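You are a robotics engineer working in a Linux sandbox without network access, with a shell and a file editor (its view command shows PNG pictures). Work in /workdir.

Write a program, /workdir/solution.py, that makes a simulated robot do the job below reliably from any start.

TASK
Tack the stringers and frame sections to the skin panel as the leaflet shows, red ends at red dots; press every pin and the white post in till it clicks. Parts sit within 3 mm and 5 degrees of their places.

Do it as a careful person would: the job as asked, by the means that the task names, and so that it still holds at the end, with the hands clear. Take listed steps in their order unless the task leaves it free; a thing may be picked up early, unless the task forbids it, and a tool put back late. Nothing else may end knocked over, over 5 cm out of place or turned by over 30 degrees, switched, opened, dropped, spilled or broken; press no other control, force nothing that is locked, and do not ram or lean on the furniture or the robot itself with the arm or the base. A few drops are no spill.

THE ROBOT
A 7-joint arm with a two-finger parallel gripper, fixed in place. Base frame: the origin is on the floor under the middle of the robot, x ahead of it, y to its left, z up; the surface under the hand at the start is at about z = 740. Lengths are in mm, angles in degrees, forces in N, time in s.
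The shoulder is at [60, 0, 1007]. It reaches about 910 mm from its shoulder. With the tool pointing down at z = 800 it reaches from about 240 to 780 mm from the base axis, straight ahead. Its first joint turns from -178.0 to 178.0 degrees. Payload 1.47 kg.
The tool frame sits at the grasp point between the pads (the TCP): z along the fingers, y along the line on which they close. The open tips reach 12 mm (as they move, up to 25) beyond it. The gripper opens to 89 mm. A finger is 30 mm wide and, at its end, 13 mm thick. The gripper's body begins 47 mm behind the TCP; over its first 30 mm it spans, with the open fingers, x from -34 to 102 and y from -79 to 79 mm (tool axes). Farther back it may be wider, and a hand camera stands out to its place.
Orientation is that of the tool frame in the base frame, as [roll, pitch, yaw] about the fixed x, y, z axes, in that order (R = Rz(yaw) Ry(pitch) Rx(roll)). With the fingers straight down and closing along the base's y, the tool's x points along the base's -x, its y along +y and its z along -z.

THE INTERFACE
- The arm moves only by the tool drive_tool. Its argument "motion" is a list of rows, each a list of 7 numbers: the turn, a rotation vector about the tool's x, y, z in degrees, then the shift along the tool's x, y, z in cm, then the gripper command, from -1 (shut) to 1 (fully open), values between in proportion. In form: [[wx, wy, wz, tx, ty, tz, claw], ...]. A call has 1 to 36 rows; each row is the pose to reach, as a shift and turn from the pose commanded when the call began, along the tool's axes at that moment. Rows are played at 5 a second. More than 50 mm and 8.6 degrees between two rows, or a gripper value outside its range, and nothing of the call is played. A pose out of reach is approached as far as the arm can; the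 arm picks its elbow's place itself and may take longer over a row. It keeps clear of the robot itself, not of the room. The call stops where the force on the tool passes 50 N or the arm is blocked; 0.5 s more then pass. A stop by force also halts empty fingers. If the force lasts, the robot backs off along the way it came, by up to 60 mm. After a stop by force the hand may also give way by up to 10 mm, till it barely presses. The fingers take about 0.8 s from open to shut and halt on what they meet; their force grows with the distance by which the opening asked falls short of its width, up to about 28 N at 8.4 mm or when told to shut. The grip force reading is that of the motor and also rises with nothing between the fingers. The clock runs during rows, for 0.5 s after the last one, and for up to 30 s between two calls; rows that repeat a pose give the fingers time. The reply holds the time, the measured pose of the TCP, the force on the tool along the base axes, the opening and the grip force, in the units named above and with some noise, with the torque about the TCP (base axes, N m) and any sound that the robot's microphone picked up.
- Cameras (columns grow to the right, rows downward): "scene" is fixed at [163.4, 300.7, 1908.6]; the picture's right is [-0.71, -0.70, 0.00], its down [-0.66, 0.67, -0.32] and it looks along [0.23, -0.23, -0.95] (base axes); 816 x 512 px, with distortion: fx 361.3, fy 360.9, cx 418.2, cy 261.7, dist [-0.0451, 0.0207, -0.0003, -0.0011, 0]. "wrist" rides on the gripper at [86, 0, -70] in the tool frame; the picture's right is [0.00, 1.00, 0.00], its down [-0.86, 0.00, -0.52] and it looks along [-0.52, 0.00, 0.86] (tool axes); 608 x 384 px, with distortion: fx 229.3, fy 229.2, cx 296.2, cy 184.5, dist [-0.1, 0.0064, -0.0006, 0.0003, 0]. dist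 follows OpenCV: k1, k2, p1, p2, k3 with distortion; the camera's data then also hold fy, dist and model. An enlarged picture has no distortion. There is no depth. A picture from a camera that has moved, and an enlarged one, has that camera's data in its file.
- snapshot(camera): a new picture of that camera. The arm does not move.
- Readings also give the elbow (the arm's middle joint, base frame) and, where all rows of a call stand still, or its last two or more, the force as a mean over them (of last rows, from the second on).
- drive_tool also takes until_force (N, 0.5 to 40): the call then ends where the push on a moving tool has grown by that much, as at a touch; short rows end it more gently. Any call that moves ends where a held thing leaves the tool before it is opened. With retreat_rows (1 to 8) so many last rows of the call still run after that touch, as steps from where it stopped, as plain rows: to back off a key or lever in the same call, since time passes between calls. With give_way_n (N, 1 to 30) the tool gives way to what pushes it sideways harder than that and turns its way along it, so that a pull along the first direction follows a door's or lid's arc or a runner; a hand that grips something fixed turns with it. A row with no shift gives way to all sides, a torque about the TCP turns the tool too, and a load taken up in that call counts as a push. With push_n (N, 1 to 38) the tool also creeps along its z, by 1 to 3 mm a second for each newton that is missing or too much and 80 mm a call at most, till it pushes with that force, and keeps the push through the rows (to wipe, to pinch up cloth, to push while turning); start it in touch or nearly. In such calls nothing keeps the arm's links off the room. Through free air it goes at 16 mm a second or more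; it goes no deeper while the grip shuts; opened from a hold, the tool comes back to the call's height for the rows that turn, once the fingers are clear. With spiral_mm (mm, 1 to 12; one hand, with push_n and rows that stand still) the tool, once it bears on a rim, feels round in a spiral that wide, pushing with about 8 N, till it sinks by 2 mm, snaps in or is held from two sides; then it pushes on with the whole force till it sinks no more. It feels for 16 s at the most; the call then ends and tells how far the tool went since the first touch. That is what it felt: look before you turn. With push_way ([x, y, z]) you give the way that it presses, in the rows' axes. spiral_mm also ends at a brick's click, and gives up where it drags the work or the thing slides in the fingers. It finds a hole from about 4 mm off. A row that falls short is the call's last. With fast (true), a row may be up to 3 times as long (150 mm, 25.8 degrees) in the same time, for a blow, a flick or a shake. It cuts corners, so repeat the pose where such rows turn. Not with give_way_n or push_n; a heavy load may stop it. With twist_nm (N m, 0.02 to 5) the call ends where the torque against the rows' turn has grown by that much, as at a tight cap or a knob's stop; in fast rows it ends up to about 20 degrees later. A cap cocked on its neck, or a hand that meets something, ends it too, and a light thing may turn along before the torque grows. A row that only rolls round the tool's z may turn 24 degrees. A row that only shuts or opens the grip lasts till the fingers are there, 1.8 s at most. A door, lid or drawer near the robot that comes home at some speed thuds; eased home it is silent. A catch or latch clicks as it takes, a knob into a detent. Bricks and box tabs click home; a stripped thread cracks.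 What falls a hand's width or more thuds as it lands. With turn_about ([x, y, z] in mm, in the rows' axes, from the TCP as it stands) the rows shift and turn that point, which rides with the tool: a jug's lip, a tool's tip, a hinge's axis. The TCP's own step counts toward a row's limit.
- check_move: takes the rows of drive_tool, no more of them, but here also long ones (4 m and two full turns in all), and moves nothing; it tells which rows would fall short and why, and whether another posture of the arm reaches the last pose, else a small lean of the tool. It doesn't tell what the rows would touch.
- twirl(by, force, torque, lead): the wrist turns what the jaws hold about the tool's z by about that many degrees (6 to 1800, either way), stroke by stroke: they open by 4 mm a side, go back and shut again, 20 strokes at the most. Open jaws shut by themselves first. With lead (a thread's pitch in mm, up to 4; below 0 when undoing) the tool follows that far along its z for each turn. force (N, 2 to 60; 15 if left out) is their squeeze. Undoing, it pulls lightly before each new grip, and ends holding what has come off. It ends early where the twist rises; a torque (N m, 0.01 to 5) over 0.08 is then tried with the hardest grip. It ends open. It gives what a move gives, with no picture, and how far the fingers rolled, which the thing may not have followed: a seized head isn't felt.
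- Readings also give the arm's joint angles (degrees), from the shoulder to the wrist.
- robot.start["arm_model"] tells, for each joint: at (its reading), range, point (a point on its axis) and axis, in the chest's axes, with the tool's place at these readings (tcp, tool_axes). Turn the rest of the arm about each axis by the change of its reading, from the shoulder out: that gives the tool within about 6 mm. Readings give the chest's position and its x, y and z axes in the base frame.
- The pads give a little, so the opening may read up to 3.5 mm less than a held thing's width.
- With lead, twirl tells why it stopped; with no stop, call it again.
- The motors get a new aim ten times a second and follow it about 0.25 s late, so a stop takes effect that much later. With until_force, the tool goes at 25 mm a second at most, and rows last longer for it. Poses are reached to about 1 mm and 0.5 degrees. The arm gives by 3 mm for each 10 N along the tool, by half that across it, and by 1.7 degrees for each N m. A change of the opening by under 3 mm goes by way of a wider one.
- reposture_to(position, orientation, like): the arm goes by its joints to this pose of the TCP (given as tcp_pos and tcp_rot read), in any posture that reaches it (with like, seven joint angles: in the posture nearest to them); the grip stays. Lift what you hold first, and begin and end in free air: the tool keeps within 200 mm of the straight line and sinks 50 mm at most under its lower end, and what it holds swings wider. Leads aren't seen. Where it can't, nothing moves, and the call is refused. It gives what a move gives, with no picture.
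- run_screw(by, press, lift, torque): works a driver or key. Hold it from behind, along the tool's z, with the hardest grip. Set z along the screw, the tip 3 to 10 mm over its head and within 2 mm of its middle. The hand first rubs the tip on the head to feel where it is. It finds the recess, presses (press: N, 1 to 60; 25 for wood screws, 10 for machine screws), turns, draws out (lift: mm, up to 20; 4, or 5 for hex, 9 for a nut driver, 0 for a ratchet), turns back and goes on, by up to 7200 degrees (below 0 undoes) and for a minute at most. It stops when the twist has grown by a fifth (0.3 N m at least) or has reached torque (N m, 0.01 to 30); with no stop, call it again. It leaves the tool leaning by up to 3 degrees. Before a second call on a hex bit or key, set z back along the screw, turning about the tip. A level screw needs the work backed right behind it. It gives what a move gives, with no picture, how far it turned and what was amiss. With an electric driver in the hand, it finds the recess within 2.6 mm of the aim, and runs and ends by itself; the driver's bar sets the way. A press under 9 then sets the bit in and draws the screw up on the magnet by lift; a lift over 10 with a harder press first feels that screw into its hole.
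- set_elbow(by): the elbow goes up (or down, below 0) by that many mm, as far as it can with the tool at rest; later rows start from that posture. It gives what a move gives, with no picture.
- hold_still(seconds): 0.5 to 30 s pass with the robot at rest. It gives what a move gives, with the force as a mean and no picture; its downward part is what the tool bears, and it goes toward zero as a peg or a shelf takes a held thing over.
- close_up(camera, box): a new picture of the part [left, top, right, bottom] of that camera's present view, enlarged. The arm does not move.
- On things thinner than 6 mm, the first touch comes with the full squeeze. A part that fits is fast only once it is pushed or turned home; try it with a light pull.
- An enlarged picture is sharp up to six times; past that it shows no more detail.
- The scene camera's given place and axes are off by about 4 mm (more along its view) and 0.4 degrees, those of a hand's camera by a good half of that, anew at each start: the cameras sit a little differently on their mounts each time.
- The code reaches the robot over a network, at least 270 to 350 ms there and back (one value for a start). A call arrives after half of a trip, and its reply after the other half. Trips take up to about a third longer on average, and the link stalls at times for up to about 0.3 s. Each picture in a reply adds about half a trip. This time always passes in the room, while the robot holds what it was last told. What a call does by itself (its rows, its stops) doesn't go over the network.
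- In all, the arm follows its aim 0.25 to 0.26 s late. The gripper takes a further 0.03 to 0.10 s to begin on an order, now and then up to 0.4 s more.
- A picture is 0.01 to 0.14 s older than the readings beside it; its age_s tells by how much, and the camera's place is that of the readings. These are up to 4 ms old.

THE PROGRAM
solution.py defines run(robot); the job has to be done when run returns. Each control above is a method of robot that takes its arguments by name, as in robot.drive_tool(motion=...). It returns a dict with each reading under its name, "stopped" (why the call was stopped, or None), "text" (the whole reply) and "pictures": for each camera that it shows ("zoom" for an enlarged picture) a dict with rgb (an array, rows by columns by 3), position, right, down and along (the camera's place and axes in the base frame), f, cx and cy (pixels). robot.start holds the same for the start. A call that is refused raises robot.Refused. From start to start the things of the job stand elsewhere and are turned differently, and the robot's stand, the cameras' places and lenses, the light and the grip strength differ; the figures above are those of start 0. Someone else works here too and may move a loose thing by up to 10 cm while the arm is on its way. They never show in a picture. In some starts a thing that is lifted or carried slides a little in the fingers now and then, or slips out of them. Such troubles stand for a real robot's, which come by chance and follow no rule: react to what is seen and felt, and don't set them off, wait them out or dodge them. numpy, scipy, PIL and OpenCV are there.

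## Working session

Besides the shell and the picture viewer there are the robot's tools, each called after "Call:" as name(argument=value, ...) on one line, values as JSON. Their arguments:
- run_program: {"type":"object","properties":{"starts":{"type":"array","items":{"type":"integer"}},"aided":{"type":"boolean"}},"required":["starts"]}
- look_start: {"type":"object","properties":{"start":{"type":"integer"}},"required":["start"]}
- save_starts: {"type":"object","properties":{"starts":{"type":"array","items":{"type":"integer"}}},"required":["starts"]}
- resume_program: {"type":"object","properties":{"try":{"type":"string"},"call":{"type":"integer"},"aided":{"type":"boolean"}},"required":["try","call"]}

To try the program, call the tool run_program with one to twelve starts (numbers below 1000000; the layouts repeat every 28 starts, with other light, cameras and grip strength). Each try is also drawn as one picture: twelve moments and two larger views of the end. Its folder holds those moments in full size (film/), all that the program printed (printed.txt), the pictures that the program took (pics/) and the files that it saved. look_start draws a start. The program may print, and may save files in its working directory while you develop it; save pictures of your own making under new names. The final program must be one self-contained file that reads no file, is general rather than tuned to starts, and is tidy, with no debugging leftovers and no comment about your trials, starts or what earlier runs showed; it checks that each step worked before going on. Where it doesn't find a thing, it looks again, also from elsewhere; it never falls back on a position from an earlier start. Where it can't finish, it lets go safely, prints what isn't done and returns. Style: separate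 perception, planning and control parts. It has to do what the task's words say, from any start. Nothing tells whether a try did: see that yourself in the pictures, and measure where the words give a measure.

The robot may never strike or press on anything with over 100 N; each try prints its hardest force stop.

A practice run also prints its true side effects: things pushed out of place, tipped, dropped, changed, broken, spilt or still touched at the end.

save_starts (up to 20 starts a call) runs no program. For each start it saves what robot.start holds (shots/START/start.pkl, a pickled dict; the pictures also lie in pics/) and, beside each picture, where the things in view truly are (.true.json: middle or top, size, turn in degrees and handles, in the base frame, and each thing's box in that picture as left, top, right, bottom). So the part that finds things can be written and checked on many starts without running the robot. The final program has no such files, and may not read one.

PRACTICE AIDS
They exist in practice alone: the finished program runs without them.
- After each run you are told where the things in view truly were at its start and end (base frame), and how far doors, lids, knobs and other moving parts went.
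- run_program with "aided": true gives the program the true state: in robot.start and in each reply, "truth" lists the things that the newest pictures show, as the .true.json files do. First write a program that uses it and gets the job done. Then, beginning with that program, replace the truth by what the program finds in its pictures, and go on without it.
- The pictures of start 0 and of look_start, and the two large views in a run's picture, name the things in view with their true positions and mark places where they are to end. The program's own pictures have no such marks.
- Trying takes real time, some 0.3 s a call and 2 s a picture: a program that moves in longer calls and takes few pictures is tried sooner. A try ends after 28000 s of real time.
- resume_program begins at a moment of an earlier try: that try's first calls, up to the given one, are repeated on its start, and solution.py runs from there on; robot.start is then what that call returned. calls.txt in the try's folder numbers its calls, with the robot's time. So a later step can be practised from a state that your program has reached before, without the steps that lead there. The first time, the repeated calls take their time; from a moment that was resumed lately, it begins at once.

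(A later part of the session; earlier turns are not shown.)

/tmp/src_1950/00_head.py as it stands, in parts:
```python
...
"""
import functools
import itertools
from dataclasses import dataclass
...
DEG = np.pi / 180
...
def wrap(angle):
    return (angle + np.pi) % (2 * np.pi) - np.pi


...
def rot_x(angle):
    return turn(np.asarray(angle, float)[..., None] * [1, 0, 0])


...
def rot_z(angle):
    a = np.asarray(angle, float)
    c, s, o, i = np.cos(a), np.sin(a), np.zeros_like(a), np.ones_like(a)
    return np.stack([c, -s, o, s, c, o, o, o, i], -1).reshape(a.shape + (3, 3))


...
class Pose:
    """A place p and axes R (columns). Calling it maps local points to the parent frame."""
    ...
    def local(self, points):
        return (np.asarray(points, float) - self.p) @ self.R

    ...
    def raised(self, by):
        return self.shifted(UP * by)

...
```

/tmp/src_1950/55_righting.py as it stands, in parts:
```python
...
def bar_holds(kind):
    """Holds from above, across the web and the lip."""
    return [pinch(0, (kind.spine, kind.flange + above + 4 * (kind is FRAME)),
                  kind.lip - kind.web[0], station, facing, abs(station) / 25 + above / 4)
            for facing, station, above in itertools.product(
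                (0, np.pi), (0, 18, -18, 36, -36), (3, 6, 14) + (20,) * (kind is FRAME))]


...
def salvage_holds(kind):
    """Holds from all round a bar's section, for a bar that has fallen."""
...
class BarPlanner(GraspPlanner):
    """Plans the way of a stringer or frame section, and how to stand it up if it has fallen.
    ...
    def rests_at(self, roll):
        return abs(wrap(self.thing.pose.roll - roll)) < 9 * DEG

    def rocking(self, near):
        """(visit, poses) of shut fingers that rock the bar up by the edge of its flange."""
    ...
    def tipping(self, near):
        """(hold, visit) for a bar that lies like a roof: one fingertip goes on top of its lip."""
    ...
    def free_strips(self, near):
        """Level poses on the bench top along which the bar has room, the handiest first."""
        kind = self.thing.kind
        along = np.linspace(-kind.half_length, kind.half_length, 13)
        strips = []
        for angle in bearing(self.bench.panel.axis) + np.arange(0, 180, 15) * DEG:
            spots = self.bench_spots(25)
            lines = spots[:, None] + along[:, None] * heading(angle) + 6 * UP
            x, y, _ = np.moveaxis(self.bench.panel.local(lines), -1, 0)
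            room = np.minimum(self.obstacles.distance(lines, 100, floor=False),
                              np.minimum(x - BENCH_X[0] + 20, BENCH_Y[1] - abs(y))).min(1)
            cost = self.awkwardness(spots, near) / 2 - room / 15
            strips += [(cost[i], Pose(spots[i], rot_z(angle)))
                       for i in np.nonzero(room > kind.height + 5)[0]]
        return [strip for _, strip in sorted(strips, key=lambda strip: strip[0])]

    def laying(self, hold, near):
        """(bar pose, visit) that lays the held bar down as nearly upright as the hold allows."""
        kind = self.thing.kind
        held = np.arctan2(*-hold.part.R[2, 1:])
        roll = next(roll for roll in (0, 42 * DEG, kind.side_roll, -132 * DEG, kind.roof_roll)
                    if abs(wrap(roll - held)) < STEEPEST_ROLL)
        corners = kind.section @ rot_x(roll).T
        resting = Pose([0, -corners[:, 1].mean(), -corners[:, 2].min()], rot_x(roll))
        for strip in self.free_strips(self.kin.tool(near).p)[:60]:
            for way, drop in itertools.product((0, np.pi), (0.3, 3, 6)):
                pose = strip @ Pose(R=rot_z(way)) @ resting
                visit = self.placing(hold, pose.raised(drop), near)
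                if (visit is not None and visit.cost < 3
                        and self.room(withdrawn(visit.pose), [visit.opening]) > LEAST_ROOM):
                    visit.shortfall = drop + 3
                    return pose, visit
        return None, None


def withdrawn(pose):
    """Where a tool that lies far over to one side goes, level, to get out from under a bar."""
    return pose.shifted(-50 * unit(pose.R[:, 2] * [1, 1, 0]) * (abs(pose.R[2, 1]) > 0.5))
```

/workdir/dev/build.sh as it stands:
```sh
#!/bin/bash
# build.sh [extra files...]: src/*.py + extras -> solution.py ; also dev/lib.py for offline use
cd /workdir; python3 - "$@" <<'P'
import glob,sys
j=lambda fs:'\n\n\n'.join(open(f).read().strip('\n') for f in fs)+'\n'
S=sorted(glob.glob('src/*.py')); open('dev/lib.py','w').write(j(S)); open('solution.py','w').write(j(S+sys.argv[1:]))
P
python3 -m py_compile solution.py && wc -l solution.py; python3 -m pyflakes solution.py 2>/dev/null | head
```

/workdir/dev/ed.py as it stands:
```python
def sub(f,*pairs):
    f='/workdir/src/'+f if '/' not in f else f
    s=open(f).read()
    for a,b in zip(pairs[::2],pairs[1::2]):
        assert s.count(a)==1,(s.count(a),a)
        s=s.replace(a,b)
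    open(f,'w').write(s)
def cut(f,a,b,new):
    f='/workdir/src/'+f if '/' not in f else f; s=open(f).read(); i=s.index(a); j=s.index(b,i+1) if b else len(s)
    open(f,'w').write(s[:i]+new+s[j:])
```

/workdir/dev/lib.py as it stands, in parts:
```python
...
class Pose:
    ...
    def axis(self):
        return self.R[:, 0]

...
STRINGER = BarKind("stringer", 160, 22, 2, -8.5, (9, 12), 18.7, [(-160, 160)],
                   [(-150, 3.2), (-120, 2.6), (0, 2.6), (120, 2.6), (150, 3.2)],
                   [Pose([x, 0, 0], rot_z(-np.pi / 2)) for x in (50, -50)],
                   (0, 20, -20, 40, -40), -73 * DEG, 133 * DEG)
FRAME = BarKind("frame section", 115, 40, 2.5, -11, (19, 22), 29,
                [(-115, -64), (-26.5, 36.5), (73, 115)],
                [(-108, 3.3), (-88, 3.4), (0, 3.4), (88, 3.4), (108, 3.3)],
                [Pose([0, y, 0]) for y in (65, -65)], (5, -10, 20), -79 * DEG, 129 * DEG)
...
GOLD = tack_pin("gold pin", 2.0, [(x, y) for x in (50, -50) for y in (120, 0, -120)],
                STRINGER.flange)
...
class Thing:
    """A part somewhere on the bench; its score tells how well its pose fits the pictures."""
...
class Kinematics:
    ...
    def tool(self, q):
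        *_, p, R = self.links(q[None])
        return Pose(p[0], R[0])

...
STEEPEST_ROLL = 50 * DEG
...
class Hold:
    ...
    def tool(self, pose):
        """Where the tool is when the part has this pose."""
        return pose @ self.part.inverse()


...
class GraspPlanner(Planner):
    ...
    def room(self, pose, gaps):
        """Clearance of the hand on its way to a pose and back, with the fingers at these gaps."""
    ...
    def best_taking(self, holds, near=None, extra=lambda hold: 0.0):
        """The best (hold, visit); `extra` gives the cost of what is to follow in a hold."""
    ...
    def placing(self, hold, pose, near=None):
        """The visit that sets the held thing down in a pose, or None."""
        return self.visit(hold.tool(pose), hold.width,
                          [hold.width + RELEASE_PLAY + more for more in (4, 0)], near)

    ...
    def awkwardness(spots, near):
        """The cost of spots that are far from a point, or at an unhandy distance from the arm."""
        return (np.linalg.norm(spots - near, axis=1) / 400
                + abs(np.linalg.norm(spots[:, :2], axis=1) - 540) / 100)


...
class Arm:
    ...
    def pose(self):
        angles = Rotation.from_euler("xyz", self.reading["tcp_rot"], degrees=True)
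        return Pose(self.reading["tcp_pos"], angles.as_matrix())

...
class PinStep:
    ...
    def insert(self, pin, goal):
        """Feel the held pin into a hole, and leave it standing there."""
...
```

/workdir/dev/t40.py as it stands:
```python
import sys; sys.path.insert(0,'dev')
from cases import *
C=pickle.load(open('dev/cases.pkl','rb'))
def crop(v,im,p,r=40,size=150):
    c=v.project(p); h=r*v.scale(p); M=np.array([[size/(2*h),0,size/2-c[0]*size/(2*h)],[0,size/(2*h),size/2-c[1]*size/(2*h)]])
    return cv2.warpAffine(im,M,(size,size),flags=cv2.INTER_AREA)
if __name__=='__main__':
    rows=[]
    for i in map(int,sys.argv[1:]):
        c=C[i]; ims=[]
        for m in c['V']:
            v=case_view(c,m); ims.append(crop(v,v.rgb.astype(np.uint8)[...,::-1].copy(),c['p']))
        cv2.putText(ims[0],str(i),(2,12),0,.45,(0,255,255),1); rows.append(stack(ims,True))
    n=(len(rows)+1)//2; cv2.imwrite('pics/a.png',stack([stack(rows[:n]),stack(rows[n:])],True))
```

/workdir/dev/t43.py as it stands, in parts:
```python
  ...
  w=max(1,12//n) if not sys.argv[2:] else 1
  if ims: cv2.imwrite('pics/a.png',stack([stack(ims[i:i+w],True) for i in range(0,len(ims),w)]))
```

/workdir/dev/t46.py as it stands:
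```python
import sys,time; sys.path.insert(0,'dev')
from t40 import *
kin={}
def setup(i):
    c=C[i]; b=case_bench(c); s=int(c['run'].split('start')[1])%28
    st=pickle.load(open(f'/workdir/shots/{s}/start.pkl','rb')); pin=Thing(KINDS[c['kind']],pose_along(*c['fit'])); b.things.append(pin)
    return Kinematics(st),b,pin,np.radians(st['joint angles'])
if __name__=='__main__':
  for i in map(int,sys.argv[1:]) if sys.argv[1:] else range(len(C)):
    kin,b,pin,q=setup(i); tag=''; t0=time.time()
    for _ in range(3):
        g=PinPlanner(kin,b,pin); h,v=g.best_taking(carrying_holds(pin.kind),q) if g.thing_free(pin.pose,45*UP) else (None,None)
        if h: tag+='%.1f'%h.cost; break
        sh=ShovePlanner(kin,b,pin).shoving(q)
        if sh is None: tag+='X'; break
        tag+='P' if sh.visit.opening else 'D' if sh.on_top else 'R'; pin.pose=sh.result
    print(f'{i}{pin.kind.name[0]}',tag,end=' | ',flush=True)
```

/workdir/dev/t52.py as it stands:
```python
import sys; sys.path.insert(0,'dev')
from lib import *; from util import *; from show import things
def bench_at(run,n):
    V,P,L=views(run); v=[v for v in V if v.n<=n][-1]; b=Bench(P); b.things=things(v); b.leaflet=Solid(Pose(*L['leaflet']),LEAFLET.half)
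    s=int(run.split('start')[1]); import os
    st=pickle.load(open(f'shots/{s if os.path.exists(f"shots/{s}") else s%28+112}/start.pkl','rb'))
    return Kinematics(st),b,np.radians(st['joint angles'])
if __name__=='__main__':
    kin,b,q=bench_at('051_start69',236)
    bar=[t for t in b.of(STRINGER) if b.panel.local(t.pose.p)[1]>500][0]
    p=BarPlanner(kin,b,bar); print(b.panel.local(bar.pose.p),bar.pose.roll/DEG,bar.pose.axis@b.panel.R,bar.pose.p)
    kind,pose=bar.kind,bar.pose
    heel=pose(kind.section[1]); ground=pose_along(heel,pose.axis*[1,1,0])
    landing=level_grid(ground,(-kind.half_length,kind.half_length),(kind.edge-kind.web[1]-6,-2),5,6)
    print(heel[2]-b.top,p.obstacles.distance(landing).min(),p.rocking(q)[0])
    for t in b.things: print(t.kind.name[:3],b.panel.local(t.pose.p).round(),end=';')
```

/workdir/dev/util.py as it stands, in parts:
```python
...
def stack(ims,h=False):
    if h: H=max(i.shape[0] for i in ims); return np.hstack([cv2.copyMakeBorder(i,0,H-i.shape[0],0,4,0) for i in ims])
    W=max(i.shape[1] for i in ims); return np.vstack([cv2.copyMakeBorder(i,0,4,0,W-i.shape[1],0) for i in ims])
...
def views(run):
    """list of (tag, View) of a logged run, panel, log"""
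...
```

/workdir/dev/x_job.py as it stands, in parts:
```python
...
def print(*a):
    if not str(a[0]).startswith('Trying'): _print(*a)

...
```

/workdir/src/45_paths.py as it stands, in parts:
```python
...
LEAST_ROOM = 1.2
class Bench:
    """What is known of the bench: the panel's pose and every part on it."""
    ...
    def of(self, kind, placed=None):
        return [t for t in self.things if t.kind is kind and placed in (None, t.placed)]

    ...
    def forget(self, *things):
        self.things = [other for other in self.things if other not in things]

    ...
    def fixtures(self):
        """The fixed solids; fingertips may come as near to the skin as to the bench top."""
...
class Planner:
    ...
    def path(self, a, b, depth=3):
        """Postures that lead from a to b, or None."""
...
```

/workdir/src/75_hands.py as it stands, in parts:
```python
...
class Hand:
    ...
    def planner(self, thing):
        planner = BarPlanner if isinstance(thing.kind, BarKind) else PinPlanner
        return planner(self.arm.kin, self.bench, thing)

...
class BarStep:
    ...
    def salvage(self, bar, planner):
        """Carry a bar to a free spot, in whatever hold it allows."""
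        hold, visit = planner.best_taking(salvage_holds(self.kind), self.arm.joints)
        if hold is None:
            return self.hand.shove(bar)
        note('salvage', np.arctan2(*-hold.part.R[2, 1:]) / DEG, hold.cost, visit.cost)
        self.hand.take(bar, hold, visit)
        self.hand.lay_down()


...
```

```bash
cd /workdir && cat > /tmp/e3.py <<'E'
import sys; sys.path.insert(0,'dev')
from ed import *
cut('src/55_righting.py','    def laying(self, hold, near):','def withdrawn','''    def handy(self, pose):
        """Whether the bar, if it is left in a pose, can be stood up or taken from there."""
        later = copy.copy(self)
        later.thing = Thing(self.thing.kind, pose)
        if later.rests_at(0):
            visit = later.best_taking(bar_holds(self.thing.kind))[1]
        else:
            visit = later.rocking(None)[0] or later.tipping(None)[1]
        return visit is not None and visit.cost < 2.2

    def laying(self, hold, near):
        """(bar pose, visit) that lays the held bar down as nearly upright as the hold allows."""
        kind = self.thing.kind

        def resting(roll):
            corners = kind.section @ rot_x(roll).T
            return Pose([0, -corners[:, 1].mean(), -corners[:, 2].min()], rot_x(roll))
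        held = np.arctan2(*-hold.part.R[2, 1:])
        laid, settled = next(
            map(resting, rolls) for rolls in ((0, 0), (42 * DEG, 0), (kind.side_roll,) * 2,
                                              (-132 * DEG, kind.side_roll), (kind.roof_roll,) * 2)
            if abs(wrap(rolls[0] - held)) < STEEPEST_ROLL)
        for strip, way in itertools.product(self.free_strips(self.kin.tool(near).p)[:120], (0, np.pi)):
            strip = strip @ Pose(R=rot_z(way))
            for drop in (0.3, 3, 6) if self.handy(strip @ settled) else ():
                visit = self.placing(hold, (strip @ laid).raised(drop), near)
                if (visit is not None and visit.cost < 3
                        and self.room(withdrawn(visit.pose), [visit.opening]) > LEAST_ROOM):
                    visit.shortfall = drop + 3
                    return strip @ laid, visit
        return None, None


''')
sub('src/55_righting.py','''            cost = self.awkwardness(spots, near) / 2 - room / 15
            strips += [(cost[i], Pose(spots[i], rot_z(angle)))
                       for i in np.nonzero(room > kind.height + 5)[0]]
''','''            cost = self.awkwardness(spots, near) / 2 - room / 15
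            within = (room > kind.height + 5) & (np.linalg.norm(spots[:, :2], axis=1) < 730)
            strips += [(cost[i], Pose(spots[i], rot_z(angle))) for i in np.nonzero(within)[0]]
''')
sub('src/00_head.py','import functools\n','import copy\nimport functools\n')
E
python3 /tmp/e3.py && dev/build.sh dev/x_log.py dev/x_job.py && cat > dev/t53.py <<'E'
import sys,time; sys.path.insert(0,'dev')
from t52 import *
# laying of bars with every layout's things
import glob
for d in sorted(glob.glob('runs/05[01]_*')):
    run=d[5:]
    if run.endswith('15'): continue
    V,P,L=views(run); n=[v.n for v in V if v.tag=='survey'][9]+5
    kin,b,q=bench_at(run,n); out=[]
    for kind in (STRINGER,FRAME):
        if kind is FRAME:
            for t,pl in zip(b.of(STRINGER),STRINGER.places): t.pose=P@pl; t.placed=True
            b.forget(*b.of(GOLD))
        bar=b.of(kind)[0]; p=BarPlanner(kin,b,bar); H=salvage_holds(kind); n0=len(bar_holds(kind))
        for h in [H[0]]+H[n0:n0+4]:
            t=time.time(); pose,v=p.laying(h,q)
            out.append('X%.0f'%(time.time()-t) if v is None else '%d,%d'%tuple(P.local(pose.p)[:2])+('(%.0fs)'%(time.time()-t) if time.time()-t>3 else ''))
    print(run[9:],*out,flush=True)
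E
python3 dev/t53.py
```

```text
3098 solution.py
56 30,568 30,562 154,303 X2 X10 55,262 54,252 55,281 106,521 X8
57 4,-581 4,-562 -72,-502 X2 X6 5,262 5,252 4,268 5,-571 X8
58 5,293 4,312 X2 X1 X2 5,262 4,252 5,268 -71,503 X5
59 29,-581 29,-562 5,-596 X3 X14 4,262 5,252 5,268 181,296 X8
60 30,568 30,562 155,303 X3 X13 54,262 54,252 55,281 154,278 X8
61 30,-581 30,-562 5,-596 X2 X11 5,262 5,252 5,268 -20,-571 X8
63 4,218 4,237 X2 X1 X4 5,262 5,252 4,268 156,296 X7
65 80,293 80,287 155,303 X2 X9 4,512 5,502 5,518 5,503 X8
14 186,-25 167,-25 4,-596 X3 X10 5,262 5,252 5,268 154,271 X8
16 6,518 8,512 X2 X2 X5 4,262 4,252 4,268 181,296 X8
17 186,25 167,24 5,-596 X2 X8 -19,262 -20,252 80,268 131,296 X6
62 4,243 4,237 155,246 X2 X5 5,262 5,252 5,268 181,296 X8
64 56,531 58,537 5,596(4s) X3 X13 29,262 29,252 29,281 106,521 X8
66 4,293 4,312 X2 X2 X3 5,262 5,252 4,268 181,296 X8
67 5,-581 5,-562 -20,-596 X3 X8 -20,262 -19,252 -20,281 -20,-571 X8
68 5,-581 5,-562 -19,-596 X2 X6 -20,262 -20,252 -20,281 -19,-571 X6
69 55,-581 55,-562 155,221 X3 X11 -19,262 -19,252 -20,268 180,271 X9
84 30,568 29,562 154,303 X3 X11 54,262 54,252 55,281 106,521 X9
86 4,293 5,312 X2 X1 X2 4,262 4,252 4,268 -71,503 X5
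```

```bash
cd /workdir && cat > dev/t54.py <<'E'
import sys; sys.path.insert(0,'dev')
from t46 import *
def topdown(b,pin,size=300,r=75,extra=()):
    im=np.full((size,size,3),230,np.uint8); c=b.panel.local(pin.pose.p); k=size/(2*r)
    def px(p): l=b.panel.local(p)-c; return np.round(np.c_[size/2-l[:,1]*k,size/2-l[:,0]*k]*8).astype(np.int32)
    S=[(s,None) for s in b.fixtures() if s.corners()[:,2].max()<800]+[(s,t) for t in b.things for s in t.solids]
    for s,t in sorted(S,key=lambda x:x[0].corners()[:,2].max()):
        h=s.corners()[:,2].max()-b.panel.p[2]; col=(0,0,255) if t is pin else (int(200-3.5*min(max(h,0),45)),)*3 if t is None or isinstance(t.kind,BarKind) else (0,160,200)
        cv2.fillConvexPoly(im,cv2.convexHull(px(s.corners())),col,cv2.LINE_AA,3)
    for s in pin.solids: cv2.polylines(im,[cv2.convexHull(px(s.corners()))],True,(0,0,255),1,cv2.LINE_AA,3)
    for pts in extra:
        for p in px(pts): cv2.circle(im,tuple(p//8),1,(255,0,0))
    return im
if __name__=='__main__':
    ims=[]
    for i in map(int,sys.argv[1:]):
        kin,b,pin,q=setup(i); im=topdown(b,pin); cv2.putText(im,'%d %s z%.0f a%.0f'%(i,pin.kind.name[0],b.panel.local(pin.pose.p)[2],np.arcsin(pin.pose.axis[2])/DEG),(2,14),0,.5,(255,0,0),1); ims.append(im)
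    cv2.imwrite('pics/a.png',stack([stack(ims[i:i+5],True) for i in range(0,len(ims),5)]))
E
python3 dev/t46.py; python3 dev/t54.py 15 19 28 31 33 35 42 43 54
```

```text
0g P0.6 | 1g 0.2 | 2g 0.9 | 3g 0.3 | 4b 0.9 | 5b D0.2 | 6b D0.2 | 7g 0.4 | 8g 0.0 | 9g 0.0 | 10b 0.2 | 11b 0.2 | 12b 0.2 | 13b D0.9 | 14b D1.6 | 15b X | 16g 2.0 | 17g 1.9 | 18b 2.2 | 19b X | 20b P2.2 | 21g 0.2 | 22g D0.0 | 23g P2.0 | 24g 1.9 | 25g 0.0 | 26g 0.0 | 27b 1.6 | 28b X | 29b P1.9 | 30b 0.2 | 31b X | 32b D0.2 | 33b X | 34b 0.7 | 35w X | 36g 0.0 | 37g 0.9 | 38g D2.0 | 39g 1.9 | 40b 0.6 | 41b 3.5 | 42b DDP | 43b X | 44g 0.2 | 45g 0.9 | 46g 0.2 | 47b 0.2 | 48b 0.7 | 49b 2.2 | 50b D0.3 | 51b D0.2 | 52b 0.6 | 53b 2.2 | 54b X | 55b D0.9 | 56b 0.9 | 
```

View /workdir/pics/a.png

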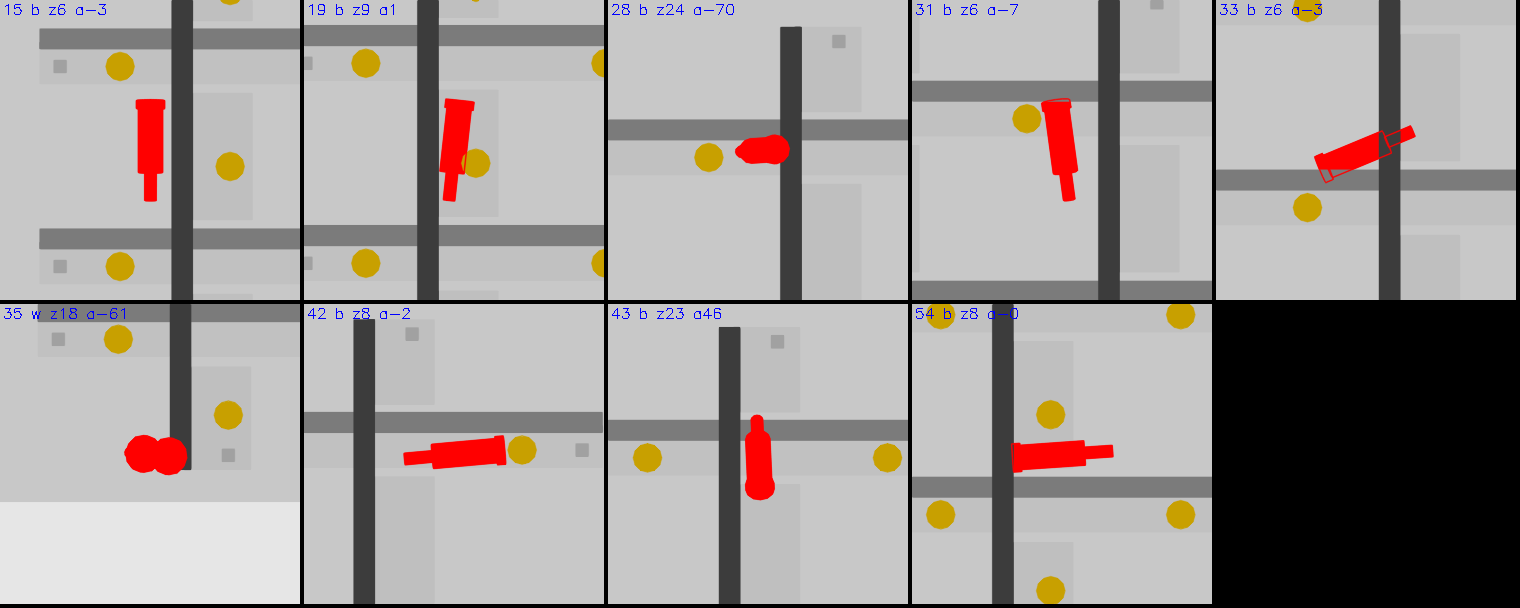

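```bash
cd /workdir && cat > dev/t55.py <<'E'
import sys,time; sys.path.insert(0,'dev')
from t52 import *
run='051_start66'
V,P,L=views(run); n=[v.n for v in V if v.tag=='survey'][9]+5
kin,b,q=bench_at(run,n)
for kind in (STRINGER,FRAME):
    bar=b.of(kind)[0]; p=BarPlanner(kin,b,bar); H=salvage_holds(kind); n0=len(bar_holds(kind))
    S=p.free_strips(kin.tool(q).p); print(len(S),[tuple(P.local(s.p)[:2].round().astype(int).tolist()) for s in S[:120:12]])
    empty=Bench(P); empty.leaflet=b.leaflet; e=BarPlanner(kin,empty,bar)
    for h in H[n0:n0+12]:
        held=np.arctan2(*-h.part.R[2,1:]); t=time.time()
        pose,v=e.laying(h,q); pose2,v2=p.laying(h,q)
        print(kind.name[0],round(held/DEG),round(h.width,1),None if v is None else (round(pose.roll/DEG),v.shortfall),None if v2 is None else (round(pose2.roll/DEG),v2.shortfall),round(time.time()-t))
E
python3 dev/t55.py
```

```text
28 [(5, 300), (205, 125), (180, 300)]
s -90 2 (-73, 3.3) (-73, 3.3) 1
s 180 20.5 (-132, 6) None 2
s 90 22 None None 4
s 141 35.0 None None 13
s -90 2 (-73, 3.3) (-73, 3.3) 1
s 180 20.5 (-132, 3.3) (-132, 6) 2
s 90 22 (42, 9) (42, 9) 2
s 141 35.0 (133, 9) (133, 9) 1
s -90 2 (-73, 3.3) (-73, 3.3) 1
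s 180 20.5 (-132, 3.3) (-132, 3.3) 2
s 90 22 (42, 6) (42, 6) 2
s 141 35.0 (133, 6) (133, 6) 1
13 [(5, 575), (5, 575)]
f -90 2.5 (-79, 3.3) (-79, 3.3) 1
f 180 33 (-132, 9) (-132, 3.3) 1
f 90 40 (42, 3.3) (42, 6) 2
f 135 56.6 None None 8
f -90 2.5 (-79, 3.3) (-79, 3.3) 1
f 180 33 (-132, 6) (-132, 3.3) 1
f 90 40 (42, 6) (42, 6) 1
f 135 56.6 (129, 9) (129, 9) 1
f -90 2.5 (-79, 3.3) (-79, 3.3) 1
f 180 33 (-132, 6) (-132, 3.3) 1
f 90 40 (42, 9) (42, 6) 1
f 135 56.6 (129, 6) (129, 6) 1
```

```bash
cd /workdir && cat > /tmp/e4.py <<'E'
import sys; sys.path.insert(0,'dev')
from ed import *
cut('src/55_righting.py','        for strip, way in itertools.product(self.free_strips','def withdrawn','''        strips = self.free_strips(self.kin.tool(near).p)[:100]
        for choosy, strip, way in itertools.product((True, False), strips, (0, np.pi)):
            strip = strip @ Pose(R=rot_z(way))
            for drop in (0.3, 3, 6, 9):
                visit = self.placing(hold, (strip @ laid).raised(drop), near)
                if (visit is not None and visit.cost < 3
                        and self.room(withdrawn(visit.pose), [visit.opening]) > LEAST_ROOM):
                    if choosy and not self.handy(strip @ settled):
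                        break
                    visit.shortfall = drop + 3
                    return strip @ laid, visit
        return None, None


''')
sub('src/75_hands.py','''        hold, visit = planner.best_taking(salvage_holds(self.kind), self.arm.joints)
''','''        def laying_cost(hold):
            visit = planner.laying(hold, self.arm.joints)[1]
            return visit.shortfall / 10 if visit else np.inf
        hold, visit = planner.best_taking(salvage_holds(self.kind), self.arm.joints, laying_cost)
''')
E
python3 /tmp/e4.py && dev/build.sh dev/x_log.py dev/x_job.py && python3 dev/t55.py | tr '\n' ';'
```

```text
3104 solution.py
28 [(5, 300), (205, 125), (180, 300)];s -90 2 (-73, 3.3) (-73, 3.3) 1;s 180 20.5 (-132, 6) (-132, 6) 2;s 90 22 (42, 12) (42, 12) 1;s 141 35.0 (133, 12) (133, 12) 1;s -90 2 (-73, 3.3) (-73, 3.3) 1;s 180 20.5 (-132, 3.3) (-132, 6) 2;s 90 22 (42, 9) (42, 9) 1;s 141 35.0 (133, 9) (133, 9) 1;s -90 2 (-73, 3.3) (-73, 3.3) 1;s 180 20.5 (-132, 12) (-132, 12) 1;s 90 22 (42, 6) (42, 6) 2;s 141 35.0 (133, 6) (133, 6) 1;13 [(5, 575), (5, 575)];f -90 2.5 (-79, 3.3) (-79, 3.3) 1;f 180 33 (-132, 9) (-132, 3.3) 1;f 90 40 (42, 12) (42, 6) 1;f 135 56.6 (129, 12) (129, 12) 1;f -90 2.5 (-79, 3.3) (-79, 3.3) 1;f 180 33 (-132, 6) (-132, 3.3) 1;f 90 40 (42, 12) (42, 6) 1;f 135 56.6 (129, 9) (129, 9) 1;f -90 2.5 (-79, 3.3) (-79, 3.3) 1;f 180 33 (-132, 6) (-132, 3.3) 1;f 90 40 (42, 9) (42, 6) 1;f 135 56.6 (129, 6) (129, 6) 1;
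```

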